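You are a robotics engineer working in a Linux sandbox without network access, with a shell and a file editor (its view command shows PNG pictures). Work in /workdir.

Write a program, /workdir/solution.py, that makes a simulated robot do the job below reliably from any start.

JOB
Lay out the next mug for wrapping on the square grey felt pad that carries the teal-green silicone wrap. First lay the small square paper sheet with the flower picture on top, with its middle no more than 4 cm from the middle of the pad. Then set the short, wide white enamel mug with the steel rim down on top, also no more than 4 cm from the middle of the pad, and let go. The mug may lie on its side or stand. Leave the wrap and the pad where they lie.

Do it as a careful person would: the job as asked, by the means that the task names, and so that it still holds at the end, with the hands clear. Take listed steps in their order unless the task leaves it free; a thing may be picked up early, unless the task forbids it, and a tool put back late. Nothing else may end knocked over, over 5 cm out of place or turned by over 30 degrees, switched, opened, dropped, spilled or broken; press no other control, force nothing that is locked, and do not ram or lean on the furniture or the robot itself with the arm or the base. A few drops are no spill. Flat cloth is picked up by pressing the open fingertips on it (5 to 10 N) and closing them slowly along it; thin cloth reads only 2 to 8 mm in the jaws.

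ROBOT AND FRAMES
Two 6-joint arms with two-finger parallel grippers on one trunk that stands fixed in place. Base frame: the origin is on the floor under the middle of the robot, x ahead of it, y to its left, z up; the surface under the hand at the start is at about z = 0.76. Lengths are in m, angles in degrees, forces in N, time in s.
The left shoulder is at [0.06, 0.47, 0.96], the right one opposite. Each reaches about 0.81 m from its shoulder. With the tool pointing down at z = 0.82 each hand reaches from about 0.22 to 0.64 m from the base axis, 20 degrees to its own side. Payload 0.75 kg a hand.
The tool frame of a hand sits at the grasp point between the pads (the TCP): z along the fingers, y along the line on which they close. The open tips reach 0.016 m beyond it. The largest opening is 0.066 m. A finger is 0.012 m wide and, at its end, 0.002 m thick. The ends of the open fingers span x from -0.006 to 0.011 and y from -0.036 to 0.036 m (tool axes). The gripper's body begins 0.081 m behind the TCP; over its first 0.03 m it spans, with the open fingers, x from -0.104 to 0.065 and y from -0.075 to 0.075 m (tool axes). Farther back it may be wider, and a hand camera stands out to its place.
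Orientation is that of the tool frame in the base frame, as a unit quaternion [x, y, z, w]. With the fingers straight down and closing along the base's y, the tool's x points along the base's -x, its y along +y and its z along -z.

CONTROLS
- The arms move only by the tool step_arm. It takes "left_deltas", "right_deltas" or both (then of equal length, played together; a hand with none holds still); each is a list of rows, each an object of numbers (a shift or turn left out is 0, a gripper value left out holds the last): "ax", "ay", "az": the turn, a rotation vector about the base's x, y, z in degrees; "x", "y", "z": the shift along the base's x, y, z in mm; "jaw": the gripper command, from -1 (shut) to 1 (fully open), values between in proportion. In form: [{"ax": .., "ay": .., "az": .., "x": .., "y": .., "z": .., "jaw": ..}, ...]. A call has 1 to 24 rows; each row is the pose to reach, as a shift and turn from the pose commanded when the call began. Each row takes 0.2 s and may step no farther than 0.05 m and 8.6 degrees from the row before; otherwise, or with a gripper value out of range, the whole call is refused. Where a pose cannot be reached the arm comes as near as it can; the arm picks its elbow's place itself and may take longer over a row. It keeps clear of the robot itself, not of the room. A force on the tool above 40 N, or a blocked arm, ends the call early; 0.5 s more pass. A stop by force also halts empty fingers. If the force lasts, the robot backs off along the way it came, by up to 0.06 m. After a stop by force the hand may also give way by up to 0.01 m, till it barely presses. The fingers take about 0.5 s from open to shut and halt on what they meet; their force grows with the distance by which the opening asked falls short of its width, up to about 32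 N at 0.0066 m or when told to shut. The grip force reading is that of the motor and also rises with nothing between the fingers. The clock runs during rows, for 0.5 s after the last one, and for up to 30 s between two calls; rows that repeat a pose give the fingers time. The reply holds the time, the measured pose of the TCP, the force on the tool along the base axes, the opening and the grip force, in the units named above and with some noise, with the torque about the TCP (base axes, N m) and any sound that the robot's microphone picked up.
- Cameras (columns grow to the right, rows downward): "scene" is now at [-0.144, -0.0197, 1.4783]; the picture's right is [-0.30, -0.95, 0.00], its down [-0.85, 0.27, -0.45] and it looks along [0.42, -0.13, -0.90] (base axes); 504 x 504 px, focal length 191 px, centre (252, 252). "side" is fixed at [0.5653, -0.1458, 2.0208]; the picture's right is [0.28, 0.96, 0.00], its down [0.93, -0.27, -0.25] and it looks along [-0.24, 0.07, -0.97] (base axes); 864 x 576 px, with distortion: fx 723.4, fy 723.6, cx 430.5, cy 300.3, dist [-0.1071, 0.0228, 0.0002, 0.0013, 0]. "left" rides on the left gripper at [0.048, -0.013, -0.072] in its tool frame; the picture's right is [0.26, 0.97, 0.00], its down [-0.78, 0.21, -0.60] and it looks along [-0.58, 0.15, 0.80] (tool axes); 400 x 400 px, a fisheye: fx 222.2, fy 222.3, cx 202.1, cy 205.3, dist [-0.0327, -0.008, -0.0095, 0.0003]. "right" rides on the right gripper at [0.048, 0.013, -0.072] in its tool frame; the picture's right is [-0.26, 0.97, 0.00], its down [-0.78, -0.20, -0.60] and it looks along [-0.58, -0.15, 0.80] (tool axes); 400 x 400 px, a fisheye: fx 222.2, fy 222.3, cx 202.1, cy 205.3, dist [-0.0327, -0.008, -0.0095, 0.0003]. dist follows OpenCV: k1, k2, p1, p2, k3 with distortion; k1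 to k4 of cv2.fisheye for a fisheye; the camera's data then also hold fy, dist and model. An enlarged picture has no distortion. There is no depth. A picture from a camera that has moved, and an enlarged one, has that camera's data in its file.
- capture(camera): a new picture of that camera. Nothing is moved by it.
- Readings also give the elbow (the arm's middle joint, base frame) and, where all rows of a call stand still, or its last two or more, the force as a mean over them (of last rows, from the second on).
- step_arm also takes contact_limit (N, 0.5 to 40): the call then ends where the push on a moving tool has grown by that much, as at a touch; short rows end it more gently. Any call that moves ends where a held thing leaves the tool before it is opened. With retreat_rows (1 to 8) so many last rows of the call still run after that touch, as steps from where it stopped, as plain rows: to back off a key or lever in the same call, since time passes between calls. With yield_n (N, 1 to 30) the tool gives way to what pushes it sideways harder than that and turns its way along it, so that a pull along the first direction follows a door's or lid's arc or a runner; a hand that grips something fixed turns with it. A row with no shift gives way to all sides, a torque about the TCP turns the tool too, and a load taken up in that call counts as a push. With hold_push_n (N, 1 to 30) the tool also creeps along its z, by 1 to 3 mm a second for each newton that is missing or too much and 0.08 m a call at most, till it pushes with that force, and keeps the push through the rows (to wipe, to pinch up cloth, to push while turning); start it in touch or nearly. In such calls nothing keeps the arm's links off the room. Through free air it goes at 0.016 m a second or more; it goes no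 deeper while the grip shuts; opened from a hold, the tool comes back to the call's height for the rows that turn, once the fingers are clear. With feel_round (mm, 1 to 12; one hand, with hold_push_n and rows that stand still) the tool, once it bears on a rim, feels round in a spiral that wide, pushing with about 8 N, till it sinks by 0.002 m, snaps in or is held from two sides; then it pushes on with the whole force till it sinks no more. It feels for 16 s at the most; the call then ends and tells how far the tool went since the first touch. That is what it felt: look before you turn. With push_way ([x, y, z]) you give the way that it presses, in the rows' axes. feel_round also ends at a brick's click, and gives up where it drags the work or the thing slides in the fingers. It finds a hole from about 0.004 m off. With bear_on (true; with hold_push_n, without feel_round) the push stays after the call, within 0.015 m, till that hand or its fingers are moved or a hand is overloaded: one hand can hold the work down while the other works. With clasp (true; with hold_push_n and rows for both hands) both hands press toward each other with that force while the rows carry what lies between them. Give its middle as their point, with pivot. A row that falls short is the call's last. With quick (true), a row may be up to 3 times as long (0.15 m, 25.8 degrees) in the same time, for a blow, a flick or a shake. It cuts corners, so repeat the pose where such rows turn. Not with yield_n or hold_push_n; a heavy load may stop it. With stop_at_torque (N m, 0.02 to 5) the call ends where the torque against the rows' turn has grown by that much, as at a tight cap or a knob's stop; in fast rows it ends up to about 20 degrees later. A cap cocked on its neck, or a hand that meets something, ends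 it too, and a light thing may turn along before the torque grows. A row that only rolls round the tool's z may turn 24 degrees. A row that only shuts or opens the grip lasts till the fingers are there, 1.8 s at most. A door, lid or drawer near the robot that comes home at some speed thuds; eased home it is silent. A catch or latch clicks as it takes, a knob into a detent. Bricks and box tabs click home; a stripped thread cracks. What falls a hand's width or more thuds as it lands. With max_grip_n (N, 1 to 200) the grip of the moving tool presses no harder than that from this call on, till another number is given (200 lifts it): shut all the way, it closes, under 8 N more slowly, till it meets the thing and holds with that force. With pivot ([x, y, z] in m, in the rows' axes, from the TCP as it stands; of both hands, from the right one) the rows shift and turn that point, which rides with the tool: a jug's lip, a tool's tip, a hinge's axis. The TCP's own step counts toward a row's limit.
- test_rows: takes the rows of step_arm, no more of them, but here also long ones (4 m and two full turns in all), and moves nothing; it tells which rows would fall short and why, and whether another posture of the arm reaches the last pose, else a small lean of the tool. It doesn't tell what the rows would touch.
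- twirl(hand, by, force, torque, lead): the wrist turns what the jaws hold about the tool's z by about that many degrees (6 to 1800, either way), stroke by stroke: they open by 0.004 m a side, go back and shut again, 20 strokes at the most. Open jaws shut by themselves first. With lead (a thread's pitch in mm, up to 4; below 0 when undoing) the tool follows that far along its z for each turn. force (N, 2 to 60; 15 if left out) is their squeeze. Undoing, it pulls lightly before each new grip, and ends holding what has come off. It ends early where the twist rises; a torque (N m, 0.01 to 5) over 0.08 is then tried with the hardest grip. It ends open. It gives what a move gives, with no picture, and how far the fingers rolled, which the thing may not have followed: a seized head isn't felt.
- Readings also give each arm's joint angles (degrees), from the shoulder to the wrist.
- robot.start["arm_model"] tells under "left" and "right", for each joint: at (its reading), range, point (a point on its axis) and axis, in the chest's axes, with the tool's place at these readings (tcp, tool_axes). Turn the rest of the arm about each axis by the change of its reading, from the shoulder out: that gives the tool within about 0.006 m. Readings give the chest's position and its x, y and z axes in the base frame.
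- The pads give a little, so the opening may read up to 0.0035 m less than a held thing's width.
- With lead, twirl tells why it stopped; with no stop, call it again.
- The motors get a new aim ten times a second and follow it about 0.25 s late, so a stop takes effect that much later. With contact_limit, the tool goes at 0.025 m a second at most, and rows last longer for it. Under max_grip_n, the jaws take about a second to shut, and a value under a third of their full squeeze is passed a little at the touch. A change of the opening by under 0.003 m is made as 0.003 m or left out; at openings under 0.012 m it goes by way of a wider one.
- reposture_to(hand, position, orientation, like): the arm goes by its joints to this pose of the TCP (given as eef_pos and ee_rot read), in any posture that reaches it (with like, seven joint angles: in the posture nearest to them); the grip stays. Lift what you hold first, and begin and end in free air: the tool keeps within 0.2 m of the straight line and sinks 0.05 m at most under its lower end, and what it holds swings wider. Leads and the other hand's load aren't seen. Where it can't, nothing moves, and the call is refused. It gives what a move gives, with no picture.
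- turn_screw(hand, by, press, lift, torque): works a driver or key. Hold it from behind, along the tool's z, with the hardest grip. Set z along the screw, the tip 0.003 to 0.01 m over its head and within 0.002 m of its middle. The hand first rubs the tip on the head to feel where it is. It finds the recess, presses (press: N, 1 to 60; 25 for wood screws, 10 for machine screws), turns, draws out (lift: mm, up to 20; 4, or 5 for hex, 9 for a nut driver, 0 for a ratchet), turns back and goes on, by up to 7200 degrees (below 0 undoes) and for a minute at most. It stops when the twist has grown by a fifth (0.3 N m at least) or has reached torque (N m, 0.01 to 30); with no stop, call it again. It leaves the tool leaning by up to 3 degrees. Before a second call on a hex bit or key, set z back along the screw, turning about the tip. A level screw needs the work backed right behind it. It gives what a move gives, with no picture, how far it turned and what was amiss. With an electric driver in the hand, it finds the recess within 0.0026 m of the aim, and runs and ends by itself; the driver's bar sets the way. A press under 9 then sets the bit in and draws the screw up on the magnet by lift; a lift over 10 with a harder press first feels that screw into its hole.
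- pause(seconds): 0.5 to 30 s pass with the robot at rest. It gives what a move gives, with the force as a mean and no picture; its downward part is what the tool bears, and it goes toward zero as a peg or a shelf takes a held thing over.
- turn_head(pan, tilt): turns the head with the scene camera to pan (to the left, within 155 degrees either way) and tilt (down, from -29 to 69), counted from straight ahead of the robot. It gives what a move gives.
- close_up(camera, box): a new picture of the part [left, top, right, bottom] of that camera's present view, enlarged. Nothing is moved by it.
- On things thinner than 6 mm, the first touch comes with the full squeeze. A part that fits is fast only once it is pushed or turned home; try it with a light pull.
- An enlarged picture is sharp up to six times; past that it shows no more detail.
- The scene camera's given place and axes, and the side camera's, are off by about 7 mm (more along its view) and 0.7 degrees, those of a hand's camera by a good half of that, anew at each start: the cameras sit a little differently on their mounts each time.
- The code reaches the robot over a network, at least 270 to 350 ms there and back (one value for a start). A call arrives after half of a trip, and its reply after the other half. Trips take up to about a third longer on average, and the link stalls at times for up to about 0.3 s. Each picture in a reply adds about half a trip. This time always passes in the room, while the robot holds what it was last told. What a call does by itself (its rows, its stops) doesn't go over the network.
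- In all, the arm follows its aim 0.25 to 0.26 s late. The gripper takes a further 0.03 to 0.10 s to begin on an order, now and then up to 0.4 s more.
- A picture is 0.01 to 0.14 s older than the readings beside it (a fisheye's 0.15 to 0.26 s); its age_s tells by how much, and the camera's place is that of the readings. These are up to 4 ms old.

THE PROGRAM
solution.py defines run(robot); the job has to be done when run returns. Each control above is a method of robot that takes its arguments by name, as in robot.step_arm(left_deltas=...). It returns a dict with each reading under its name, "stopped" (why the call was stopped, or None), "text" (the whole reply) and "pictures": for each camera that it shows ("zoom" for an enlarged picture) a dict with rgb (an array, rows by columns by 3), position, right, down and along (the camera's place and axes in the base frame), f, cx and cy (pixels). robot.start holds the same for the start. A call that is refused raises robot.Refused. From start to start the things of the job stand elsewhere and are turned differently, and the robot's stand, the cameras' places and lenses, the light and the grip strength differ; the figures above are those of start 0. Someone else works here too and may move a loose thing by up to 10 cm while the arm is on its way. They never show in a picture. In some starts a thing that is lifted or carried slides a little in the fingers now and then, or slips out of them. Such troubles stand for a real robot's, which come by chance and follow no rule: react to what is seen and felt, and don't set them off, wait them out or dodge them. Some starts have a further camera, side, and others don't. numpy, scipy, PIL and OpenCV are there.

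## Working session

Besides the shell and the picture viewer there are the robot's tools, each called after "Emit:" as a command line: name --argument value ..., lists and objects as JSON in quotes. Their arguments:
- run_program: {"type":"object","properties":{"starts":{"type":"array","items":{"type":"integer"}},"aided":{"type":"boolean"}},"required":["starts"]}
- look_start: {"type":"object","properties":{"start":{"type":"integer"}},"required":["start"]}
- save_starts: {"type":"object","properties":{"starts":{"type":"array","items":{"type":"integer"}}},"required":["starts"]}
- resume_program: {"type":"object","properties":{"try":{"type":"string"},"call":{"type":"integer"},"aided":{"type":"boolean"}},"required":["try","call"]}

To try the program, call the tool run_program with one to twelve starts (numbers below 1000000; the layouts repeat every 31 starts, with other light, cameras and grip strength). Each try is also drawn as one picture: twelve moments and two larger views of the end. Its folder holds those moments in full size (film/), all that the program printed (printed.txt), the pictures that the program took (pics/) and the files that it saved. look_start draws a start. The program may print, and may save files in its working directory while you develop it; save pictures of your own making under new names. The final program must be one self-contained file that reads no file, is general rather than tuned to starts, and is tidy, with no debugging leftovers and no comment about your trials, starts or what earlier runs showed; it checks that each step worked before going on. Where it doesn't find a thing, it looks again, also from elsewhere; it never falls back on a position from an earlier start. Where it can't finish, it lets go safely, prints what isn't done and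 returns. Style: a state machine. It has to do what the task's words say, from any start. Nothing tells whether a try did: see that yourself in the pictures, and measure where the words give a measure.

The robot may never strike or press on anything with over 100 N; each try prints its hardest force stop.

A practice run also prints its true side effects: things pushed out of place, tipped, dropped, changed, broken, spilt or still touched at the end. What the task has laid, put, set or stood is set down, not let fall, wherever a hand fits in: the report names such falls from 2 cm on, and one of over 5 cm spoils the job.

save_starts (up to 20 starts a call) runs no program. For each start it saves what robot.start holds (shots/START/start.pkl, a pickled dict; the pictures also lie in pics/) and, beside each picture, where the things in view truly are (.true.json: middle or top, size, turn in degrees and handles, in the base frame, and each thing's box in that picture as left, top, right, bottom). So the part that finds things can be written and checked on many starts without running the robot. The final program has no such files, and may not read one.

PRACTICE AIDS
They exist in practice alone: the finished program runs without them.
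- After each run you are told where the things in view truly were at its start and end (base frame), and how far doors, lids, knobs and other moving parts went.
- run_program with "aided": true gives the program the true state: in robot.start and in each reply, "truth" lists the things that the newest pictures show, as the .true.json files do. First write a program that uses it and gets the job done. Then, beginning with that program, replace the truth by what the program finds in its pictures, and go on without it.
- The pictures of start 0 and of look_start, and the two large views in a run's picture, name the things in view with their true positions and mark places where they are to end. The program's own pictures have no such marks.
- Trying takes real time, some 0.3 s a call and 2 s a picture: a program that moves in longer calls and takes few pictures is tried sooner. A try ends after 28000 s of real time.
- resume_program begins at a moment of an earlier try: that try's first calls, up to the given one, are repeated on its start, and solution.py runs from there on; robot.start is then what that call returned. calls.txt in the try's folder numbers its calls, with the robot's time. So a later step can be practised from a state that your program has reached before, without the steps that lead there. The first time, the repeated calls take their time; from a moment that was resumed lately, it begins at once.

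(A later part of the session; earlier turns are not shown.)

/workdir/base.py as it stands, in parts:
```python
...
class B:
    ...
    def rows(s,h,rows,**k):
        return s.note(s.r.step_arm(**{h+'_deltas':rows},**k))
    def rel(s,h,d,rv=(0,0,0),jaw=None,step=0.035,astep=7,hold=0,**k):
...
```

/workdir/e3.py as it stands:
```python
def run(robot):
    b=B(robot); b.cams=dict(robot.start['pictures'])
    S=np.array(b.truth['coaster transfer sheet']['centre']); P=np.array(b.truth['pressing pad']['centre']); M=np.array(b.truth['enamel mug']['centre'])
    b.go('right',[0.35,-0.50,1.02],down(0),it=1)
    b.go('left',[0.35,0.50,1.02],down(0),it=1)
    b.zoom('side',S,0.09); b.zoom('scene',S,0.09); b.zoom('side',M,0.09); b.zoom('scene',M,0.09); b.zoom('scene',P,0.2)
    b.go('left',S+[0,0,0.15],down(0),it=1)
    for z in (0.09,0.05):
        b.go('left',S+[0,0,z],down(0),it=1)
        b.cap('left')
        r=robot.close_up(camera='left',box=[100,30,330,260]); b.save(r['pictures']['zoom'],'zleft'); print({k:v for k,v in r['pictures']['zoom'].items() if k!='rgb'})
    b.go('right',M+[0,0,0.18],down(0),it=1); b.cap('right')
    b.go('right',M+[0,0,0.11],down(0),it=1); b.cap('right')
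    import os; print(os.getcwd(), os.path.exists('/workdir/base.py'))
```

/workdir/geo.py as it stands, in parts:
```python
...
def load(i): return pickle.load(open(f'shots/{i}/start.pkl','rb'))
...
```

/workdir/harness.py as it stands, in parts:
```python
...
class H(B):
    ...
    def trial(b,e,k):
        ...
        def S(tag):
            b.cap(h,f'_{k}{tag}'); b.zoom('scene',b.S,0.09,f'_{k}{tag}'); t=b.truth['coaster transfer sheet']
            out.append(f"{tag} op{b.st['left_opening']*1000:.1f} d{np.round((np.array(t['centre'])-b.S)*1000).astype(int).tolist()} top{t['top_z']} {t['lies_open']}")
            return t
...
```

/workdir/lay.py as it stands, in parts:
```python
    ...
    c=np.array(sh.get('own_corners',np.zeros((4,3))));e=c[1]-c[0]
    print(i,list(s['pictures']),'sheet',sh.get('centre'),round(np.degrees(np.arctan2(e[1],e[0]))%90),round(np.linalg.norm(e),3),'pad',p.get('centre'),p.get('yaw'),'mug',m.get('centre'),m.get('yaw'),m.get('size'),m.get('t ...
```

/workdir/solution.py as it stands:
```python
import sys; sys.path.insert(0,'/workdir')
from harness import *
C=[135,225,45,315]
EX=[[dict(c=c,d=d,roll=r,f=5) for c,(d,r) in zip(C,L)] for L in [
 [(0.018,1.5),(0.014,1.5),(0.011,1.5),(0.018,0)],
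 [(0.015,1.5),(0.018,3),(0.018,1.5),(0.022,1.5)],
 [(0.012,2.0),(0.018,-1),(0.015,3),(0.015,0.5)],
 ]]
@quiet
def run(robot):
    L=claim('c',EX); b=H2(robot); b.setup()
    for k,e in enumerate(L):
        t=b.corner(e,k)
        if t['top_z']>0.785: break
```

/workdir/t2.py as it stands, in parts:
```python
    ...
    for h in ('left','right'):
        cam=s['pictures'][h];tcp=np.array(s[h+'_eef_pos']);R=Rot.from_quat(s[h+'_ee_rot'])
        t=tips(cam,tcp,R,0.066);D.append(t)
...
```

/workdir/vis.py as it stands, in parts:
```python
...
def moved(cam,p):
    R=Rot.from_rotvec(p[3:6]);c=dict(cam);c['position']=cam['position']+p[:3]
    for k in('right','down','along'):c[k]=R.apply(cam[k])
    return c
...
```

View /tmp/m.png

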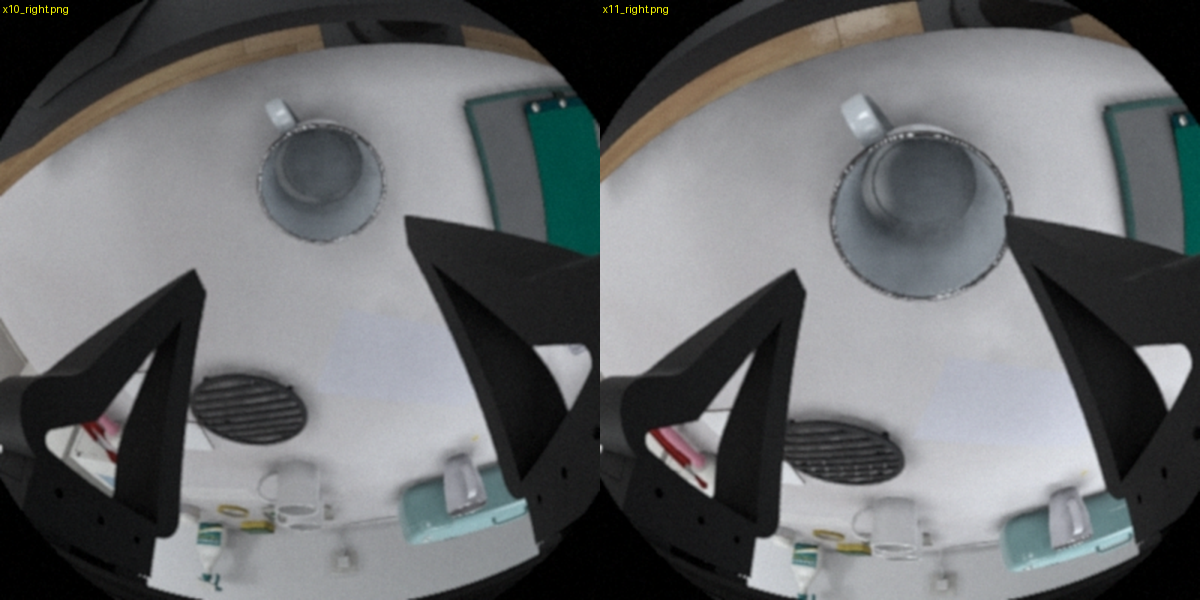

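```bash
mkdir -p /workdir/src; cd /workdir; cat > src/a_vision.py <<'E'
"""Lay the flower sheet, then the enamel mug, on the middle of the felt pad.

The head camera finds the pad, the sheet and the mug; a hand's own camera guides it over the last
centimetres. The sheet is pinched up by one corner, the mug is taken by its rim. Every step is
checked in a new picture, and whatever went wrong is taken up again from a fresh survey.
"""
from collections import namedtuple

import cv2
import numpy as np
from scipy.ndimage import map_coordinates
from scipy.optimize import least_squares
from scipy.spatial.transform import Rotation as Rot

# The things of the job (m).
TABLE_Z = 0.76
PAD_SIDE, PAD_Z, WRAP_Z = 0.25, 0.772, 0.776
WRAP_LENGTH, WRAP_WIDTH = 0.205, 0.12
SHEET_SIDE = 0.10
SHEET_REACH = SHEET_SIDE / np.sqrt(2)
RIM_RADIUS, MUG_HEIGHT = 0.040, 0.077

# The robot (m).
UP = np.array([0.0, 0.0, 1.0])
FINGER_CORNER = np.array([0.009, 0.033, 0.015])
FINGER_END = np.array([0.0045, 0.0, 0.015])

Pad = namedtuple("Pad", "mid yaw")
Sheet = namedtuple("Sheet", "mid yaw")


# ---------------------------------------------------------------------------------- geometry

def turn2(degrees):
    c, s = np.cos(np.radians(degrees)), np.sin(np.radians(degrees))
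    return np.array([[c, -s], [s, c]])


def heading(degrees):
    """The level unit vector(s) at this angle."""
    a = np.radians(degrees)
    return np.stack([np.cos(a), np.sin(a), np.zeros_like(a)], -1)


def bearing(vector):
    return float(np.degrees(np.arctan2(vector[1], vector[0])))


def wrapped(degrees):
    return (degrees + 180) % 360 - 180


def apart(a, b):
    """Distance seen from above."""
    return float(np.hypot(a[0] - b[0], a[1] - b[1]))


def at_height(xy, z):
    xy = np.asarray(xy, float)[..., :2]
    return np.concatenate([xy, np.full(xy.shape[:-1] + (1,), z)], -1)


def square_grid(half, res):
    n = int(round(half / res))
    a = np.arange(-n, n + 1) * res
    return np.stack(np.meshgrid(a, a, indexing="ij"), -1)


# ---------------------------------------------------------------------------------- pictures

def project(cam, points):
    """Pixel (column, row) of base-frame points in a plain or a fisheye picture."""
    d = np.asarray(points, float) - cam["position"]
    x, y, z = d @ cam["right"], d @ cam["down"], d @ cam["along"]
    if cam.get("model") == "fisheye":
        r = np.hypot(x, y)
        angle = np.arctan2(r, z)
        bent = angle * (1 + sum(k * angle ** (2 * i + 2) for i, k in enumerate(cam["dist"])))
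        scale = bent / np.maximum(r, 1e-9)
    else:
        scale = 1 / np.maximum(z, 1e-3)
    return np.stack([cam["cx"] + cam["f"] * x * scale,
                     cam["cy"] + cam.get("fy", cam["f"]) * y * scale], -1)


def sample(image, pixels):
    pixels = pixels.astype(np.float32)
    return cv2.remap(image.astype(np.float32), pixels[..., 0], pixels[..., 1], cv2.INTER_LINEAR)


def blur(image, sigma):
    return cv2.GaussianBlur(image.astype(np.float32), (0, 0), sigma)


def grown(mask, size):
    return cv2.dilate(mask.astype(np.uint8), np.ones((size, size), np.uint8)) > 0


def correlate(image, kernel):
    return cv2.filter2D(image.astype(np.float32), -1, kernel.astype(np.float32),
                        borderType=cv2.BORDER_CONSTANT)


def peak(score):
    return np.unravel_index(np.argmax(score), score.shape)


def white_of(image):
    """The colour of the white table or paper in this picture."""
    value = image.mean(-1)
    low, high = np.percentile(value, [75, 95])
    return np.maximum(np.median(image[(value >= low) & (value <= high)], 0), 1.0)


def top_view(cam, mid, half, res):
    """The level plane through mid as seen from above, white at 1, and each pixel's place."""
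    places = at_height(square_grid(half, res) + mid[:2], mid[2])
    image = sample(cam["rgb"], project(cam, places))
    return image / white_of(image), places


def is_teal(image):
    r, g, b = np.moveaxis(image, -1, 0)
    return (r < 0.5 * g) & (g > 0.85 * b) & (g > 0.18)


def lightness(image):
    """1 on the white table or paper, 0 on the pad, the wrap and the robot."""
    return np.clip((image.min(-1) - 0.55) / 0.15, 0, 1)


def tint(image):
    """Red against green and yellow against blue, whatever the brightness."""
    r, g, b = np.moveaxis(image, -1, 0)
    total = r + g + b + 0.15
    return np.stack([(r - g) / total, ((r + g) / 2 - b) / total], -1).astype(np.float32)


def could_be_paper(image):
    return ~grown((image.mean(-1) < 0.33) | is_teal(image), 5)


def outline_kernel(grid, side, yaw, band):
    """Responds with 1 to a light square on a dark ground."""
    depth = side / 2 - np.abs(grid @ turn2(yaw)).max(-1)
    inner, outer = (depth > 0) & (depth < band), (depth <= 0) & (depth > -band)
    return inner / inner.sum() - outer / outer.sum()


# ----------------------------------------------------------------------------------- the pad

def find_pad(cam, around, half, res):
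    """The dark square with the teal wrap across its middle; either may be partly hidden."""
    image, places = top_view(cam, at_height(around, (TABLE_Z + PAD_Z) / 2), half, res)
    light = lightness(image)
    teal = is_teal(top_view(cam, at_height(around, WRAP_Z), half, res)[0])
    grid = square_grid(0.75 * PAD_SIDE + 0.01, res)

    def best_at(yaw):
        local = np.abs(grid @ turn2(yaw))
        wrap = (local < [WRAP_LENGTH / 2, WRAP_WIDTH / 2]).all(-1)
        felt = (local < [WRAP_LENGTH / 2, PAD_SIDE / 2 - 0.015]).all(-1) & ~wrap
        cover = correlate(teal, (1.0 * wrap - felt) / wrap.sum())
        edge = -correlate(light, outline_kernel(grid, PAD_SIDE + 0.004, yaw, 0.012))
        spot = peak(cover + edge)
        return cover[spot] + edge[spot], yaw, cover[spot], edge[spot], spot

    rough = max(map(best_at, np.arange(0, 180, 6)))[1]
    _, yaw, cover, edge, spot = max(map(best_at, rough + np.arange(-4.5, 5, 1.5)))
    if cover < 0.15 or edge < 0.25:
        return None
    return Pad(at_height(places[spot], WRAP_Z), yaw)


# --------------------------------------------------------------------------------- the sheet

def flower_spots(cam, around, half):
    """Places where petals and leaves lie together on white, the likeliest first."""
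    res = 0.0015
    image, places = top_view(cam, at_height(around, TABLE_Z + 0.005), half, res)
    red, yellow = np.moveaxis(tint(blur(image, 0.8)), -1, 0)
    paper = could_be_paper(image)
    petal = paper & ((red > 0.04) | (yellow < -0.06))
    leaf = paper & (red < -0.035)
    disc = np.linalg.norm(square_grid(0.05, res), axis=-1) < 0.05
    petals, leaves, white = (correlate(m, disc / disc.sum())
                             for m in (petal, leaf, (image.min(-1) > 0.65) & ~petal & ~leaf))
    score = np.minimum(petals, leaves) * (white > 0.4)
    spots = []
    while len(spots) < 3 and score.max() > 0.008:
        distance = np.linalg.norm(places - places[peak(score)], axis=-1)
        spots.append(places[(petal | leaf) & (distance < 0.055)].mean(0))
        score[distance < 0.11] = 0
    return spots


def rough_square(cam, around):
    """Middle and turn of the faint square outline round the print."""
    res = 0.0005
    image, _ = top_view(cam, around, 0.1, res)
    value = image.mean(-1)
    inked = np.linalg.norm(blur(tint(image), 1.5), axis=-1) > 0.025
    slope = np.stack(np.gradient(blur(np.log(value + 0.03), 1.2)), -1)
    slope[grown(inked | (value < 0.55), 9)] = 0
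    n, k, search = len(value) // 2, int(SHEET_SIDE / 2 / res), int(0.025 / res)
    grid = square_grid(n, 1)

    def edge_pairs(across):
        lines = np.abs(cv2.blur(np.clip(across, -0.02, 0.02), (21, 1)))
        lines = np.sqrt(np.abs(cv2.dilate(cv2.blur(lines, (2 * k - 20, 1)), np.ones((5, 1)))))
        return np.roll(lines, k, 0) + np.roll(lines, -k, 0)

    def best_at(yaw):
        turned = sample(slope @ turn2(yaw), (grid @ turn2(yaw).T + n)[..., ::-1])
        score = edge_pairs(turned[..., 0]) + edge_pairs(turned[..., 1].T).T
        score = score[n - search:n + search + 1, n - search:n + search + 1]
        return score.max(), yaw, peak(score)

    _, yaw, spot = max(map(best_at, np.arange(-45, 45, 1.5)))
    return around[:2] + turn2(yaw) @ (np.array(spot) - search) * res, yaw


def sheet_corners(cam, around):
    """The four corners, from a line fitted to each edge."""
    mid, yaw = rough_square(cam, around)
    grey = cam["rgb"].mean(-1)
    along, across = np.linspace(-0.045, 0.045, 91), np.linspace(-0.004, 0.004, 81)
    strip = np.stack(np.meshgrid(SHEET_SIDE / 2 + across, along, indexing="ij"), -1)
    offset, slant = np.meshgrid(np.arange(-30, 31), np.arange(-15, 16), indexing="ij")
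    rows = np.clip(np.round(40 + offset[..., None] + slant[..., None] * along / 0.045), 0, 80)
    edges = []
    for quarter in range(4):
        turn = turn2(yaw + 90 * quarter)
        values = sample(grey, project(cam, at_height(strip @ turn.T + mid, around[2])))
        values = cv2.GaussianBlur(np.log(values + 5), (0, 0), sigmaX=2, sigmaY=4)
        fall = np.clip(-np.gradient(values, axis=0), -0.003, 0.003)
        line = peak(fall[rows.astype(int), np.arange(len(along))].mean(-1))
        edges.append([mid + turn @ [SHEET_SIDE / 2 + (offset[line] + end * slant[line]) * 1e-4, end * 0.045]
                      for end in (-1, 1)])
    corners = []
    for (a, b), (c, d) in zip(edges, edges[1:] + edges[:1]):
        corners.append(a + np.linalg.solve(np.stack([b - a, c - d], 1), c - a)[0] * (b - a))
    return np.array(corners)


class Print:
    """The sheet's picture, learnt from a close view, by which it is found again in any camera."""

    HALF, RES = 0.048, 0.001

    def __init__(self, cam, corners, z):
        own = np.array([[1, 1], [-1, 1], [-1, -1], [1, -1]]) * SHEET_SIDE / 2
        warp = cv2.getPerspectiveTransform(np.float32(own * 1000), np.float32(corners * 1000))
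        self.grid = square_grid(self.HALF, self.RES)
        places = at_height(cv2.perspectiveTransform(self.grid * 1000, warp) / 1000, z)
        image = sample(blur(cam["rgb"], 0.8), project(cam, places))
        self.tint = tint(image / white_of(image))

    def search(self, cam, around, half, yaws, scales=(1.0,)):
        """The best match within the plane through around: likeness, turn, scale and place."""
        image, places = top_view(cam, around, half, self.RES)
        seen = blur(tint(image) * could_be_paper(image)[..., None], 1.5)
        grid = square_grid(0.044, self.RES)
        best = (-1.0, 0.0, 1.0, around)
        for scale in scales:
            for yaw in yaws:
                pixels = (grid @ turn2(yaw) / scale + self.HALF) / self.RES
                pattern = blur(sample(self.tint, pixels[..., ::-1]), 1.5)
                score = cv2.matchTemplate(seen, pattern, cv2.TM_CCOEFF_NORMED)
                if score.max() > best[0]:
                    best = (score.max(), yaw, scale, places[tuple(np.add(peak(score), len(grid) // 2))])
        return best

    def find(self, cam, around):
        """The sheet, where it lies flat and face up near this place."""
        _, yaw, _, mid = self.search(cam, around, 0.09, np.arange(0, 360, 8))
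        likeness, yaw, _, mid = self.search(cam, mid, 0.07, yaw + np.arange(-6, 6.1, 1.0))
        return Sheet(mid, wrapped(yaw)) if likeness > 0.6 else None

    def correction(self, cam, sheet):
        """Shift and turn that bring a hand camera to its true place against the sheet, or None."""
        _, yaw, scale, seen_at = self.search(cam, sheet.mid, 0.12, sheet.yaw + np.arange(-15, 16, 3),
                                             (0.88, 1.0, 1.13))
        back = Rot.from_euler("z", sheet.yaw - yaw, degrees=True)
        position = sheet.mid + back.apply(cam["position"] - seen_at) / scale
        pose = np.concatenate([position - cam["position"], back.as_rotvec()])
        places = at_height(self.grid @ turn2(sheet.yaw).T + sheet.mid[:2], sheet.mid[2])
        for sigma in (3, 1.5, 0.8):
            patch = sample(cam["rgb"], project(displaced(cam, pose), places))
            white = white_of(patch)
            clear = ~grown(~could_be_paper(patch / white), 3)
            if clear.mean() < 0.3:
                return None
            seen = tint(cam["rgb"] / white)
            wanted = blur(self.tint * clear[..., None], sigma)[clear]

            def misfit(trial):
                column, row = np.moveaxis(project(displaced(cam, trial), places), -1, 0)
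                got = np.stack([map_coordinates(seen[..., k], [row, column], order=1) for k in (0, 1)], -1)
                got = np.c_[blur(got * clear[..., None], sigma)[clear], np.ones(clear.sum())]
                return (got @ np.linalg.lstsq(got, wanted, rcond=None)[0] - wanted).ravel()

            fit = least_squares(misfit, pose, x_scale=[0.001] * 3 + [0.01] * 3, max_nfev=15)
            pose = fit.x
        explained = 1 - np.sum(fit.fun ** 2) / np.sum((wanted - wanted.mean(0)) ** 2)
        return pose if explained > 0.7 else None


def displaced(cam, pose):
    """The camera after a shift (pose[:3]) and a turn about its own place (pose[3:])."""
    turn = Rot.from_rotvec(pose[3:])
    axes = {name: turn.apply(cam[name]) for name in ("right", "down", "along")}
    return {**cam, **axes, "position": cam["position"] + pose[:3]}


def learn_sheet(cam, around):
    """The sheet and its print, if a square of the right size lies round this spot."""
    corners = sheet_corners(cam, around)
    sides = corners - np.roll(corners, -1, 0)
    if np.abs(np.linalg.norm(sides, axis=1) - SHEET_SIDE).max() > 0.005:
        return None, None
    yaw = bearing(sum(turn2(-90 * i) @ side for i, side in enumerate(sides)))
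    return Sheet(at_height(corners.mean(0), around[2]), yaw), Print(cam, corners, around[2])


# ----------------------------------------------------------------------------------- the mug

def thin_dark_lines(image, width):
    """How much darker each pixel is than both its sides; 0 on and beside the black robot."""
    value = blur(image.mean(-1), 0.6)
    around = cv2.morphologyEx(value, cv2.MORPH_CLOSE,
                              cv2.getStructuringElement(cv2.MORPH_ELLIPSE, (width, width)))
    return np.clip(1 - value / np.maximum(around, 0.05), 0, 0.3) * ~grown(around < 0.3, 3)


def rim_spots(cam, around, half):
    """Middles of thin dark rings of the rim's size at the height of around, the best first."""
    res = 0.001
    image, places = top_view(cam, around, half, res)
    lines = thin_dark_lines(image, 7)
    off_ring = np.abs(np.linalg.norm(square_grid(RIM_RADIUS + 0.012, res), axis=-1) - RIM_RADIUS)
    ring, beside = off_ring < 0.002, (off_ring > 0.004) & (off_ring < 0.010)
    score = correlate(lines, ring / ring.sum() - beside / beside.sum())
    spots = []
    while len(spots) < 3 and score.max() > 0.02:
        spots.append(places[peak(score)])
        score[np.linalg.norm(places - spots[-1], axis=-1) < 0.05] = 0
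    return spots


def fit_rim(cam, around):
    """The ring near around, in its plane: middle, radius and the share of it that is seen."""
    res = 0.0005
    image, _ = top_view(cam, around, 0.07, res)
    lines = blur(thin_dark_lines(image, 13), 1.5)
    rays = heading(np.arange(0, 360, 4.0))[:, :2]
    mid, radius = np.zeros(2), RIM_RADIUS
    for band in (0.006, 0.003, 0.002):
        radii = radius + np.arange(-band, band, res / 2)
        profile = sample(lines, ((mid + radii[:, None, None] * rays) / res + len(lines) // 2)[..., ::-1])
        seen = profile.max(0) > 0.08
        if seen.sum() < 10:
            return around, radius, 0.0
        points = (mid + radii[profile.argmax(0), None] * rays)[seen]
        fit = least_squares(lambda p: np.linalg.norm(points - p[:2], axis=1) - p[2], [*mid, radius],
                            loss="cauchy", f_scale=0.0007, x_scale=0.001)
        mid, radius = fit.x[:2], fit.x[2]
    return around + at_height(mid, 0), radius, np.sum(np.abs(fit.fun) < 0.0012) / len(rays)


def rim_from_hand(cam, expected):
    """The rim's middle from a hand camera; the ring's apparent size gives its height."""
    best_share, best = 0.45, None
    for rise in (0, -0.012, 0.012):
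        for spot in rim_spots(cam, expected + rise * UP, 0.11)[:1]:
            mid, radius, share = fit_rim(cam, spot)
            if share > best_share:
                best_share, best = share, cam["position"] + (mid - cam["position"]) * RIM_RADIUS / radius
    return best


def handle_bearing(cam, rim):
    """Where the handle sticks out, seen from above: two edges side by side that run outward."""
    angles = np.arange(0, 360, 2.0)
    outward, sideways = heading(angles), heading(angles + 90)
    radii = np.linspace(RIM_RADIUS + 0.009, RIM_RADIUS + 0.024, 10)[:, None, None]
    image = np.log(blur(cam["rgb"], 0.7) + 10)
    offsets = np.arange(-0.011, 0.0111, 0.001)
    profile = np.array([sample(image, project(cam, rim - 0.014 * UP + radii * outward + offset * sideways))
                        for offset in offsets])
    edge = np.linalg.norm(np.median(profile[2:] - profile[:-2], axis=1), axis=-1)
    pair = np.sqrt(edge[1:8].max(0) * edge[-8:-1].max(0))
    pair = sum(np.roll(pair, k) for k in (-1, 0, 1))
    return float(angles[pair.argmax()])


# --------------------------------------------------------------------------------- the hands

def fingers_offset(cam, tcp, rot):
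    """Where the open fingers are seen against where the camera's data put them (tool axes)."""
    value = blur(cam["rgb"].max(-1), 0.6)
    corners = FINGER_CORNER * [[1, -1, 1], [1, 1, 1]]
    found = []
    for corner in corners:
        expected = project(cam, tcp + rot.apply(corner))
        pixels = expected + square_grid(24, 0.25)
        patch = sample(value, pixels)
        dark, light = np.percentile(patch, [3, 60])
        finger = pixels[patch <= dark + 0.35 * (light - dark)]
        tipward = project(cam, tcp + rot.apply(corner + [0.001, -0.0007 * np.sign(corner[1]), 0])) - expected
        found.append(finger[np.argmax(finger @ tipward)])
    fit = least_squares(lambda d: (project(cam, tcp + rot.apply(corners + d)) - found).ravel(),
                        np.zeros(3), x_scale=0.001)
    return fit.x if np.abs(fit.fun).max() < 2 and np.linalg.norm(fit.x) < 0.015 else None
E
cat > tv1.py <<'E'
import sys,pickle,json,glob,time,numpy as np
sys.path.insert(0,'src')
from a_vision import *
def truth(i):
    T={}
    for f in glob.glob(f'shots/{i}/pics/*.true.json'):
        for t in json.load(open(f))['things']: T[t['name']]=t
    return T
for i in range(0,40):
    s=pickle.load(open(f'shots/{i}/start.pkl','rb'));T=truth(i);cam=s['pictures']['scene']
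    t0=time.time();p=find_pad(cam,np.array([0.4,0,0]),0.5,0.004);t1=time.time()
    f=flower_spots(cam,np.array([0.4,0.2,0]),0.3);t2=time.time()
    m=T['enamel mug'];M=np.array(m['centre'])-0.0145*heading(m['yaw'])
    r=rim_spots(cam,np.array([0.4,-0.3,0.837]),0.3);t3=time.time()
    e=lambda a,b:np.round((np.array(a)-b)[:2]*1000).astype(int).tolist()
    print(i,'pad',p and (e(p.mid,T['pressing pad']['centre']),round(wrapped(2*(p.yaw-T['pressing pad']['yaw']))/2)),'sheet',[e(a,T['coaster transfer sheet']['centre']) for a in f],'mug',[e(a,M) for a in r],np.round([t1-t0,t2-t1,t3-t2],1))
E
python tv1.py
```

```text
0 pad ([-14, 5], 0) sheet [] mug [[-16, 6], [323, 303], [-72, 210]] [0.2 0.  0.1]
1 pad ([13, 4], 0) sheet [] mug [[11, 4], [246, 248], [201, -296]] [0.2 0.  0.1]
2 pad ([-4, 5], -1) sheet [] mug [[-2, 6], [281, -62], [246, -109]] [0.2 0.  0.1]
3 pad ([-2, -4], 2) sheet [] mug [[4, -3], [246, 322], [-148, 211]] [0.2 0.  0.1]
4 pad ([7, 2], 0) sheet [] mug [[7, 3], [297, -328], [225, -294]] [0.2 0.  0.1]
5 pad ([-6, 7], 0) sheet [] mug [[-5, 8], [297, -182], [9, 165]] [0.2 0.  0.1]
6 pad ([-6, 16], 2) sheet [] mug [[266, -160], [228, 59], [208, -17]] [0.2 0.  0.1]
7 pad ([0, 20], 1) sheet [] mug [[4, 20], [-106, 166], [163, -187]] [0.2 0.  0.1]
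8 pad ([0, 5], 1) sheet [] mug [[1, 10], [377, 331], [229, -210]] [0.2 0.  0.1]
9 pad ([13, 19], 0) sheet [] mug [[18, 16], [344, -164], [22, 154]] [0.2 0.  0.1]
10 pad ([-7, 10], 0) sheet [] mug [[-187, 314], [-158, 216], [60, 208]] [0.2 0.  0.1]
11 pad ([5, 4], 0) sheet [] mug [[8, -2], [-146, 279], [249, -225]] [0.2 0.  0.1]
12 pad ([-3, 14], 0) sheet [] mug [[0, 16], [-106, 190], [166, -142]] [0.2 0.  0.1]
13 pad ([2, 2], 0) sheet [] mug [[3, -2], [190, -167], [115, -155]] [0.2 0.  0.1]
14 pad ([-1, 7], 1) sheet [] mug [[6, 6], [273, -266], [349, -278]] [0.2 0.  0.1]
15 pad ([-1, 9], 2) sheet [] mug [[2, 6], [127, -249], [172, -28]] [0.2 0.  0.1]
16 pad ([19, 8], 2) sheet [] mug [[235, 243], [320, -47], [-57, 290]] [0.2 0.  0.1]
17 pad ([-5, -3], 0) sheet [] mug [[-8, -2], [-35, 200], [232, -202]] [0.2 0.  0.1]
18 pad ([3, 13], -2) sheet [] mug [[4, 6], [163, -264], [327, 281]] [0.2 0.  0.1]
19 pad ([6, 9], 2) sheet [] mug [[-86, 270], [10, -3], [274, -196]] [0.2 0.  0.1]
20 pad ([-2, -8], 0) sheet [] mug [[271, -90], [220, -127], [208, 193]] [0.2 0.  0.1]
21 pad ([12, 3], 0) sheet [] mug [[11, -1], [-148, 257], [145, -237]] [0.2 0.  0.1]
22 pad ([1, -8], -2) sheet [] mug [[-3, -6], [16, 306], [163, -190]] [0.2 0.  0.1]
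23 pad ([20, -3], 1) sheet [] mug [[196, -180], [203, 75], [283, -85]] [0.2 0.  0.1]
24 pad ([-3, 4], 0) sheet [] mug [[16, 111], [25, 189], [-5, 8]] [0.2 0.  0.1]
25 pad ([-5, -3], 1) sheet [[-206, -208]] mug [[3, -8], [-62, 273], [39, 246]] [0.2 0.  0.1]
26 pad ([8, -3], 0) sheet [] mug [[8, -4], [132, -153], [-222, 281]] [0.2 0.  0.1]
27 pad ([-4, 1], 0) sheet [] mug [[269, -107], [215, -145], [265, 252]] [0.2 0.  0.1]
28 pad ([1, 13], 0) sheet [] mug [[1, 14], [295, -335], [-39, 138]] [0.2 0.  0.1]
29 pad ([0, 0], 0) sheet [] mug [[3, 1], [-80, 129], [329, 197]] [0.2 0.  0.1]
30 pad ([-7, -9], 0) sheet [] mug [[268, -154], [194, 146], [184, 69]] [0.2 0.  0.1]
31 pad ([-6, 5], 1) sheet [] mug [[265, -79], [237, -148], [-55, 195]] [0.2 0.  0.1]
32 pad ([-19, 4], 0) sheet [] mug [[-17, 6], [175, -289], [211, 249]] [0.2 0.  0.1]
33 pad ([0, 5], 0) sheet [] mug [[1, -4], [-18, 220], [381, 328]] [0.2 0.  0.1]
34 pad ([2, 4], 2) sheet [] mug [[6, -1], [-146, 218], [172, -122]] [0.2 0.  0.1]
35 pad ([23, -6], 2) sheet [] mug [[27, -9], [318, -222], [289, 14]] [0.2 0.  0.1]
36 pad ([6, 7], 0) sheet [] mug [[294, -164], [14, 87]] [0.2 0.  0.1]
37 pad ([-2, 8], 0) sheet [] mug [[-1, 3], [271, -310], [162, -330]] [0.2 0.  0.1]
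38 pad ([20, -8], 0) sheet [] mug [[21, -10], [180, -228], [295, -232]] [0.2 0.  0.1]
39 pad ([8, -7], 0) sheet [] mug [[286, -145], [8, -4], [299, -95]] [0.2 0.  0.1]
```

```bash
cd /workdir; cat > src/b_robot.py <<'E'


class Setback(Exception):
    """A step did not work; the job goes on from a new survey."""


def pointing_down(yaw):
    return Rot.from_euler("z", yaw, degrees=True) * Rot.from_quat([0, 1, 0, 0])


def tipped(outward, degrees):
    """The turn that lowers the outward finger and swings the fingertips the other way."""
    return Rot.from_rotvec(np.cross(UP, outward) * degrees, degrees=True)


def jaw_for(opening):
    return float(np.clip(2 * opening / FULL_OPENING - 1, -1, 1))


class Link:
    """The robot and its newest readings."""

    def __init__(self, robot):
        self.robot = robot
        self.readings = dict(robot.start)

    def call(self, control, **arguments):
        try:
            reply = getattr(self.robot, control)(**arguments)
        except self.robot.Refused as refusal:
            raise Setback(f"{control} was refused: {refusal}") from refusal
        self.readings.update(reply)
        return reply

    def picture(self, camera):
        return self.call("capture", camera=camera)["pictures"][camera]


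class Head:
    def __init__(self, link):
        self.link = link
        self.angles = self.overview = None

    def turn(self, pan, tilt):
        if self.angles != (pan, tilt):
            self.link.call("turn_head", pan=pan, tilt=tilt)
            self.angles, self.overview = (pan, tilt), self.link.picture("scene")

    def view(self, mid, half):
        """An enlarged picture of the level square round mid."""
        size = min(self.overview["rgb"].shape[:2])
        pixels = project(self.overview, mid + half * heading(np.arange(0, 360, 30.0)))
        width = int(np.clip(np.ptp(pixels, axis=0).max(), 16, size))
        left, top = (int(v) for v in np.clip((pixels.min(0) + pixels.max(0) - width) / 2, 0, size - width))
        box = [left, top, left + width, top + width]
        return self.link.call("close_up", camera="scene", box=box)["pictures"]["zoom"]


class Arm:
    """Moves the fingertips. Its readings are corrected by what its camera last saw of the work."""

    def __init__(self, link, side):
        self.link, self.side = link, side
        self.sign = 1 if side == "left" else -1
        chest = link.readings["chest position"], np.array(link.readings["chest axes"])
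        self.shoulder = chest[0] + np.array(link.readings["arm_model"][side]["point"][1]) @ chest[1]
        self.fingers = None
        self.forget_correction()

    def forget_correction(self):
        self.shift_error, self.turn_error = np.zeros(3), Rot.identity()

    @property
    def read_pose(self):
        readings = self.link.readings
        return np.array(readings[self.side + "_eef_pos"]), Rot.from_quat(readings[self.side + "_ee_rot"])

    @property
    def rot(self):
        return self.turn_error * self.read_pose[1]

    @property
    def tip(self):
        return self.read_pose[0] + self.shift_error + self.rot.apply(FINGER_END)

    @property
    def opening(self):
        return self.link.readings[self.side + "_opening"]

    def azimuth(self, place):
        return bearing(place - self.shoulder)

    def picture(self):
        cam = self.link.picture(self.side)
        if self.fingers is None and self.opening > FULL_OPENING - 0.001:
            self.fingers = fingers_offset(cam, *self.read_pose)
        return cam

    def correct(self, cam, pose):
        """Take over the shift and turn by which this picture's camera was found to be off."""
        tcp, rot = self.read_pose
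        self.turn_error = Rot.from_rotvec(pose[3:])
        seen = cam["position"] + pose[:3] + self.turn_error.apply(tcp - cam["position"])
        self.shift_error = seen - tcp
        if self.fingers is not None:
            self.shift_error += self.rot.apply(self.fingers)

    def rows(self, rows, **options):
        reply = self.link.call("step_arm", **{self.side + "_deltas": rows}, **options)
        if reply["stopped"]:
            raise Setback(f"the {self.side} arm was stopped: {reply['stopped']}")

    def shift(self, shift, turn=(0, 0, 0), step=0.035, opening=None):
        count = max(1.0, np.linalg.norm(shift) / step, np.linalg.norm(turn) / 7)
        calls = int(np.ceil(count / 24))
        count = int(np.ceil(count / calls))
        each = np.concatenate([np.multiply(shift, 1000), turn]) / calls / count
        jaw = {} if opening is None else {"jaw": jaw_for(opening)}
        for _ in range(calls):
            self.rows([{**dict(zip(("x", "y", "z", "ax", "ay", "az"), (each * i).tolist())), **jaw}
                       for i in range(1, count + 1)])

    def move(self, tip, rot=None, within=None, **options):
        """Go straight to the pose; with within, make up for what the soft joints leave undone."""
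        rot = self.rot if rot is None else rot
        for _ in range(1 if within is None else 3):
            shift = tip - self.tip + self.rot.apply(FINGER_END) - rot.apply(FINGER_END)
            self.shift(shift, (rot * self.rot.inv()).as_rotvec(degrees=True), **options)
            if within is not None and np.linalg.norm(tip - self.tip) < within:
                break

    def rise(self, height, **options):
        if self.tip[2] < height - 0.005:
            self.move(at_height(self.tip, height), **options)

    def press(self, force, rows):
        self.rows([{"x": 0.0}] * rows, hold_push_n=force)

    def ease_jaws(self, opening, rows, **options):
        self.rows([{"jaw": jaw_for(w)} for w in np.linspace(self.opening, opening, rows + 1)[1:]], **options)

    def park(self):
        self.forget_correction()
        place = np.array([PARK[0], PARK[1] * self.sign, PARK[2]])
        if np.linalg.norm(self.tip - place) > 0.04:
            self.rise(TRAVEL_Z)
            self.move(place, pointing_down(0), opening=FULL_OPENING)


class Job:
    """The state machine: each state is a method that returns the next one."""

    def __init__(self, robot):
        self.link = Link(robot)
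        self.head = Head(self.link)
        self.arms = [Arm(self.link, "left"), Arm(self.link, "right")]
        self.arm = self.arms[0]
        self.pad = self.sheet = self.print = self.rim = None
        self.pinches = [0, 0, 0, 0]
        self.outward = self.depth = self.handle = self.mug_in_hand = None
        self.holding = None
        self.surveys = 0
        self.undone = ["the sheet is not on the pad", "the mug is not on the sheet"]

    def run(self):
        state = self.survey
        while state is not None:
            try:
                state = state()
            except Setback as setback:
                print(f"{state.__name__}: {setback}")
                state = self.recover if state != self.recover else self.survey
        print("Not done: " + "; ".join(self.undone) if self.undone else "Done.")

    # ----- looking

    def nearest_arm(self, place):
        return min(self.arms, key=lambda arm: apart(arm.shoulder, place))

    def in_work_area(self, place):
        return place[0] < WORK_DEPTH and apart(self.nearest_arm(place).shoulder, place) < 0.7

    def wide_views(self, sign):
        """Pictures of the table, this side first, from one viewpoint after another."""
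        for pan, tilt in HEAD_ANGLES:
            self.head.turn(pan, tilt)
            for side in (sign, -sign):
                mid = np.array([0.42, 0.28 * side, TABLE_Z])
                yield self.head.view(mid, 0.36), mid
        self.head.turn(*HEAD_ANGLES[0])
        for arm in sorted(self.arms, key=lambda arm: -sign * arm.sign):
            mid = np.array([0.40, 0.22 * arm.sign, TABLE_Z])
            arm.move(at_height(mid, PARK[2]), pointing_down(0))
            cam = arm.picture()
            arm.park()
            yield cam, mid

    def look_at_pad(self, around):
        cam = self.head.view(around, 0.24)
        return find_pad(cam, around, 0.3, 0.002)

    def look_for_pad(self):
        pad = self.pad and self.look_at_pad(self.pad.mid)
        if pad:
            return pad
        for cam, mid in self.wide_views(1):
            rough = find_pad(cam, mid, 0.5, 0.004)
            pad = rough and self.look_at_pad(rough.mid)
            if pad:
                return pad
        raise Setback("the pad is not to be seen")

    def ground(self, place):
        """Height of what lies under this place."""
        on_pad = np.abs((place - self.pad.mid)[:2] @ turn2(self.pad.yaw)).max() < PAD_SIDE / 2
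        return WRAP_Z if on_pad else TABLE_Z

    def look_at_sheet(self, around):
        around = at_height(around, self.ground(around) + 0.001)
        cam = self.head.view(around, 0.1)
        if self.print is not None:
            return self.print.find(cam, around)
        sheet, self.print = learn_sheet(cam, around)
        return sheet

    def look_for_sheet(self):
        sheet = self.sheet and self.look_at_sheet(self.sheet.mid)
        if sheet:
            return sheet
        for cam, mid in self.wide_views(1):
            for spot in filter(self.in_work_area, flower_spots(cam, mid, 0.36)):
                sheet = self.look_at_sheet(spot)
                if sheet:
                    return sheet
        raise Setback("the sheet is not to be seen face up")

    def look_at_mug(self, around):
        for _ in range(2):
            around = at_height(around, self.ground(around) + MUG_HEIGHT)
            cam = self.head.view(around, 0.1)
            for spot in rim_spots(cam, around, 0.11)[:1]:
                rim, radius, share = fit_rim(cam, spot)
                if share > 0.7 and abs(radius - RIM_RADIUS) < 0.002:
                    return rim
            return None

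    def look_for_mug(self):
        rim = None if self.rim is None else self.look_at_mug(self.rim)
        if rim is not None:
            return rim
        for cam, mid in self.wide_views(-1):
            for spot in filter(self.in_work_area, rim_spots(cam, mid + MUG_HEIGHT * UP, 0.36)):
                rim = self.look_at_mug(spot)
                if rim is not None:
                    return rim
        raise Setback("the mug is not to be seen standing")

    def survey(self):
        self.surveys += 1
        if self.surveys > MAX_SURVEYS:
            return None
        for arm in self.arms:
            arm.park()
        self.head.turn(*HEAD_ANGLES[0])
        self.pad = self.look_for_pad()
        if self.rim is not None and apart(self.rim, self.pad.mid) < 0.08:
            self.rim = self.look_for_mug()
            print("mug off by", apart(self.rim, self.pad.mid))
            self.undone = []
            return None
        self.sheet = self.look_for_sheet()
        print("sheet off by", apart(self.sheet.mid, self.pad.mid))
        if apart(self.sheet.mid, self.pad.mid) > 0.06:
            return self.approach_sheet
        self.rim = self.look_for_mug()
        return self.approach_mug

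    def recover(self):
        """Put down whatever is held and draw the hand up."""
        holding, self.holding = self.holding, None
        if holding:
            below = self.ground(self.arm.tip) + (0.008 if holding == "sheet" else MUG_HEIGHT - GRIP_DEPTH)
            self.arm.move(at_height(self.arm.tip, below), step=0.008)
            self.arm.ease_jaws(0.03, 5)
        self.arm.rise(TRAVEL_Z, step=0.02)
        return self.survey

    # ----- the sheet

    def sight_sheet(self, tolerance):
        """Correct the hand's pose by the print; a jump means that the sheet was moved."""
        before = self.arm.tip
        cam = self.arm.picture()
        pose = self.print.correction(cam, self.sheet)
        if pose is None:
            raise Setback("the hand's camera does not see the sheet where it lay")
        self.arm.correct(cam, pose)
        if apart(self.arm.tip, before) > tolerance:
            raise Setback("the sheet has moved")

    def hand_yaw(self, outward, place):
        """Of the two yaws that close the jaws along outward, the one easier for the wrist."""
        easy = self.arm.azimuth(place) + 30 * self.arm.sign
        return min((bearing(outward) + 90, bearing(outward) - 90), key=lambda yaw: abs(wrapped(yaw - easy)))

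    def approach_sheet(self):
        arm = self.arm = self.nearest_arm(self.sheet.mid)
        ways = heading(self.sheet.yaw + 45 + 90 * np.arange(4))

        def cost(i):
            corner = self.sheet.mid + ways[i] * SHEET_REACH
            level = {self.ground(corner + ways[i] * d) for d in (-0.035, 0, 0.03)}
            return apart(arm.shoulder, corner) + 0.05 * self.pinches[i] + 0.2 * (len(level) - 1)

        self.corner = min(range(4), key=cost)
        self.outward = ways[self.corner]
        yaw = self.hand_yaw(self.outward, self.sheet.mid)
        beside = self.sheet.mid + 0.085 * self.outward + 0.04 * heading(yaw)
        arm.move(beside + 0.07 * UP, pointing_down(yaw), opening=FULL_OPENING)
        self.sight_sheet(0.06)
        still = self.look_at_sheet(self.sheet.mid)
        if still and apart(still.mid, self.sheet.mid) > 0.004:
            raise Setback("the sheet has moved")
        return self.pinch_sheet

    def pinch_sheet(self):
        """One fingertip on the corner, the other just beyond it; closing gathers the corner up."""
        arm = self.arm
        self.depth = min(PINCH_DEPTH + 0.006 * self.pinches[self.corner], 0.030)
        span = self.depth + 0.008
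        spot = self.sheet.mid + self.outward * (SHEET_REACH - self.depth + span / 2)
        rot = tipped(self.outward, 1.5) * pointing_down(self.hand_yaw(self.outward, self.sheet.mid))
        arm.move(spot + 0.025 * UP, rot)
        self.sight_sheet(0.015)
        arm.move(spot + 0.008 * UP, rot, opening=span)
        self.sight_sheet(0.01)
        arm.move(spot + 0.002 * UP, rot, step=0.003)
        arm.press(PINCH_FORCE, 8)
        self.sight_sheet(0.01)
        self.pinches[self.corner] += 1
        arm.ease_jaws(0, 7, hold_push_n=PINCH_FORCE)
        self.holding = "sheet"
        return self.lift_sheet

    def lift_sheet(self):
        arm = self.arm
        upright = pointing_down(self.hand_yaw(self.outward, self.sheet.mid))
        arm.shift(0.05 * UP, step=0.01)
        arm.move(at_height(arm.tip, SHEET_CARRY_Z), tipped(self.outward, SHEET_LEAN) * upright, step=0.015)
        lying = self.look_at_sheet(self.sheet.mid)
        if lying:
            self.holding, self.sheet = None, lying
            raise Setback("the sheet has stayed down")
        return self.lay_sheet

    def lay_sheet(self):
        """The far corner lands first; the hand then draws back as it sinks, so that the sheet lies flat."""
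        arm = self.arm
        self.pad = self.look_at_pad(self.pad.mid) or self.pad
        outward = heading(arm.azimuth(self.pad.mid) + 180)
        rot = Rot.from_euler("z", bearing(outward) - bearing(self.outward), degrees=True) * arm.rot
        spot = self.pad.mid + outward * (SHEET_REACH - self.depth + 0.008)
        self.outward = outward
        arm.move(at_height(spot - 0.03 * outward, SHEET_CARRY_Z), rot, within=0.006, step=0.02)
        self.look_at_pad(self.pad.mid)
        self.sheet = Sheet(self.pad.mid, self.sheet.yaw)
        arm.move(spot + 0.008 * UP, rot, within=0.004, step=0.01)
        arm.ease_jaws(0.024, 5)
        self.holding = None
        arm.shift(0.06 * UP + 0.02 * outward, step=0.012)
        return self.survey

    # ----- the mug

    def sight_mug(self, tolerance):
        """Correct the hand's place by the rim; a jump means that the mug was moved."""
        before = self.arm.tip
        cam = self.arm.picture()
        seen = rim_from_hand(cam, self.rim - self.arm.shift_error)
        if seen is None:
            raise Setback("the hand's camera does not see the mug where it stood")
        self.arm.correct(cam, np.concatenate([self.rim - seen, np.zeros(3)]))
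        if np.linalg.norm(self.arm.tip - before) > tolerance:
            raise Setback("the mug has moved")
        return cam, seen

    def approach_mug(self):
        arm = self.arm = self.nearest_arm((self.rim + self.pad.mid) / 2)
        arm.move(self.rim + [0.04, 0, 0.095], pointing_down(0), opening=FULL_OPENING)
        self.handle = handle_bearing(*self.sight_mug(0.05))
        return self.grip_mug

    def grip_mug(self):
        """One finger inside the wall, one outside, well away from the handle."""
        arm = self.arm
        free = [a for a in np.arange(0, 360, 5.0) if abs(wrapped(a - self.handle)) >= 60]
        self.outward = heading(min(free, key=lambda a: abs(wrapped(a - arm.azimuth(self.pad.mid) - 180))))
        rot = pointing_down(self.hand_yaw(self.outward, self.rim))
        spot = self.rim + self.outward * RIM_RADIUS
        arm.move(spot + 0.04 * UP, rot)
        self.sight_mug(0.02)
        arm.move(spot + 0.012 * UP, rot, within=0.003)
        self.sight_mug(0.012)
        arm.move(spot - GRIP_DEPTH * UP, rot, within=0.002, step=0.01, opening=0.04)
        self.mug_in_hand = arm.rot.inv().apply(self.rim - arm.tip)
        arm.ease_jaws(0, 6)
        self.holding = "mug"
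        return self.carry_mug

    def carry_mug(self):
        arm = self.arm
        arm.picture()
        height = MUG_CARRY_Z + MUG_HEIGHT - GRIP_DEPTH
        arm.move(at_height(arm.tip, height), within=0.004, step=0.01)
        arm.picture()
        self.head.view(self.rim, 0.12)
        self.pad = self.look_at_pad(self.pad.mid) or self.pad
        outward = heading(arm.azimuth(self.pad.mid) + 180)
        turn = wrapped(bearing(outward) - bearing(self.outward))
        rot = Rot.from_euler("z", turn, degrees=True) * arm.rot
        self.handle += turn
        goal = self.pad.mid - 0.007 * heading(self.handle)
        arm.move(at_height(goal - rot.apply(self.mug_in_hand), height), rot, within=0.004, step=0.02)
        self.rim = at_height(goal, WRAP_Z + MUG_HEIGHT)
        return self.set_mug

    def set_mug(self):
        arm = self.arm
        arm.picture()
        self.head.view(self.rim, 0.12)
        arm.move(at_height(arm.tip, self.rim[2] - GRIP_DEPTH + 0.005), step=0.005)
        arm.press(3, 8)
        arm.picture()
        arm.ease_jaws(0.035, 6)
        self.holding = None
        arm.rise(self.rim[2] + 0.04, step=0.012)
        return self.survey


def run(robot):
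    Job(robot).run()
E
python - <<'E'
p='/workdir/src/a_vision.py';s=open(p).read()
s=s.replace('''FINGER_END = np.array([0.0045, 0.0, 0.015])
''','''FINGER_END = np.array([0.0045, 0.0, 0.015])
FULL_OPENING = 0.066
PARK = (0.32, 0.52, 1.0)
TRAVEL_Z = 0.94
HEAD_ANGLES = ((0, 55), (30, 48), (-30, 48))
WORK_DEPTH = 0.66

# How the job is done.
PINCH_DEPTH, PINCH_FORCE = 0.022, 5
SHEET_CARRY_Z, SHEET_LEAN = 0.895, 20
GRIP_DEPTH, MUG_CARRY_Z = 0.026, 0.805
MAX_SURVEYS = 6
''')
open(p,'w').write(s)
E
cat > dev_tail.py <<'E'


# ---- DEV LOGGING
import sys as _sys, time as _time, pickle as _pk
_T={}
_log=open('log.txt','w',buffering=1)
def _L(*a): print(*a,file=_log)
_r=lambda v,n=3:np.round(np.asarray(v,float),n).tolist()
_call=Link.call
def _c(self,control,**k):
    self.n=getattr(self,'n',0)+1
    rep=_call(self,control,**k)
    for t in (rep.get('truth') or {}).get('things',[]) if isinstance(rep.get('truth'),dict) else (rep.get('truth') or []): _T[t['name']]=t
    st=self.readings
    if control=='step_arm':
        h='left' if 'left_deltas' in k else 'right'; rows=k[h+'_deltas']
        _L(f'  {self.n} t{st["t"]} {h} n{len(rows)}',{a:round(b,1) for a,b in rows[-1].items() if abs(b)>0.05},{a:b for a,b in k.items() if 'deltas' not in a} or '','->',st[h+'_eef_pos'],'F',st[h+'_ft_force'],'op',st[h+'_opening'],st[h+'_finger_force'],rep['stopped'] or '',[l for l in rep['text'].split('\n') if 'sound' in l or 'hear' in l] or '')
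    elif control in('capture','close_up'):
        s=_T.get('coaster transfer sheet');m=_T.get('enamel mug');p=_T.get('pressing pad')
        _L(f'  {self.n} t{st["t"]} {control} {k.get("camera")}',*([] if not s else ['S',s['centre'],[round(q[2]*1000)-761 for q in s['own_corners']],s['lies_open']]),*([] if not m else ['M',m['centre'],m['yaw'],m['tilt']]),*([] if not p else ['P',p['centre']]))
        _pk.dump(({a:b for a,b in st.items() if a not in('pictures','arm_model')},dict(_T)),open(f'r{self.n:03d}.pkl','wb'))
    return rep
Link.call=_c
def _fmt(o):
    if isinstance(o,np.ndarray): return str(_r(o,4)) if o.size<10 else 'arr'
    if isinstance(o,(tuple,list)): return '('+', '.join(map(_fmt,o))+')'
    if isinstance(o,(float,np.floating)): return f'{o:.4f}'
    if isinstance(o,dict): return 'cam'
    return getattr(o,'__name__',None) or str(o)[:30]
def _trace(owner,name,post=None):
    fn=owner[name] if isinstance(owner,dict) else getattr(owner,name)
    def w(*a,**k):
        t=_time.time()
        try: o=fn(*a,**k)
        except Setback as e: _L('!!',name,e); raise
        _L('*',name,'->',_fmt(o),f'{_time.time()-t:.1f}s',post(*a) if post else ''); return o
    w.__name__=name
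    if isinstance(owner,dict): owner[name]=w
    else: setattr(owner,name,w)
for _n in ('find_pad','flower_spots','learn_sheet','rim_from_hand','handle_bearing','fingers_offset'): _trace(globals(),_n)
_trace(Print,'find')
_a=lambda j,*x:f'tip {_r(j.arm.tip,4)} err {_r(j.arm.shift_error,4)} {_r(j.arm.turn_error.as_rotvec(degrees=True),1)}'
_trace(Job,'sight_sheet',lambda j,*x:_a(j)+f' corner {SHEET_REACH-(j.arm.tip-j.sheet.mid)@j.outward+j.arm.opening/2:.4f} lat {(j.arm.tip-j.sheet.mid)@np.cross(UP,j.outward):.4f} roll {np.degrees(np.arcsin(j.arm.rot.apply([0,0,1])@-j.outward)):.1f}')
_trace(Job,'sight_mug',_a)
for _n in [n for n in vars(Job) if n.startswith(('look_at_mug','survey','recover','approach','pinch','lift','lay','grip','carry','set_'))]: _trace(Job,_n)
E
cat > build.sh <<'E'
#!/bin/bash
cd /workdir
cat src/a_vision.py src/b_robot.py > core.py
if [ "$1" = final ]; then cp core.py solution.py; else cat core.py dev_tail.py > solution.py; fi
python -m pyflakes core.py 2>/dev/null; python -c "import ast;ast.parse(open('solution.py').read())"
E
chmod +x build.sh; ./build.sh
```

```text
(no output)
```

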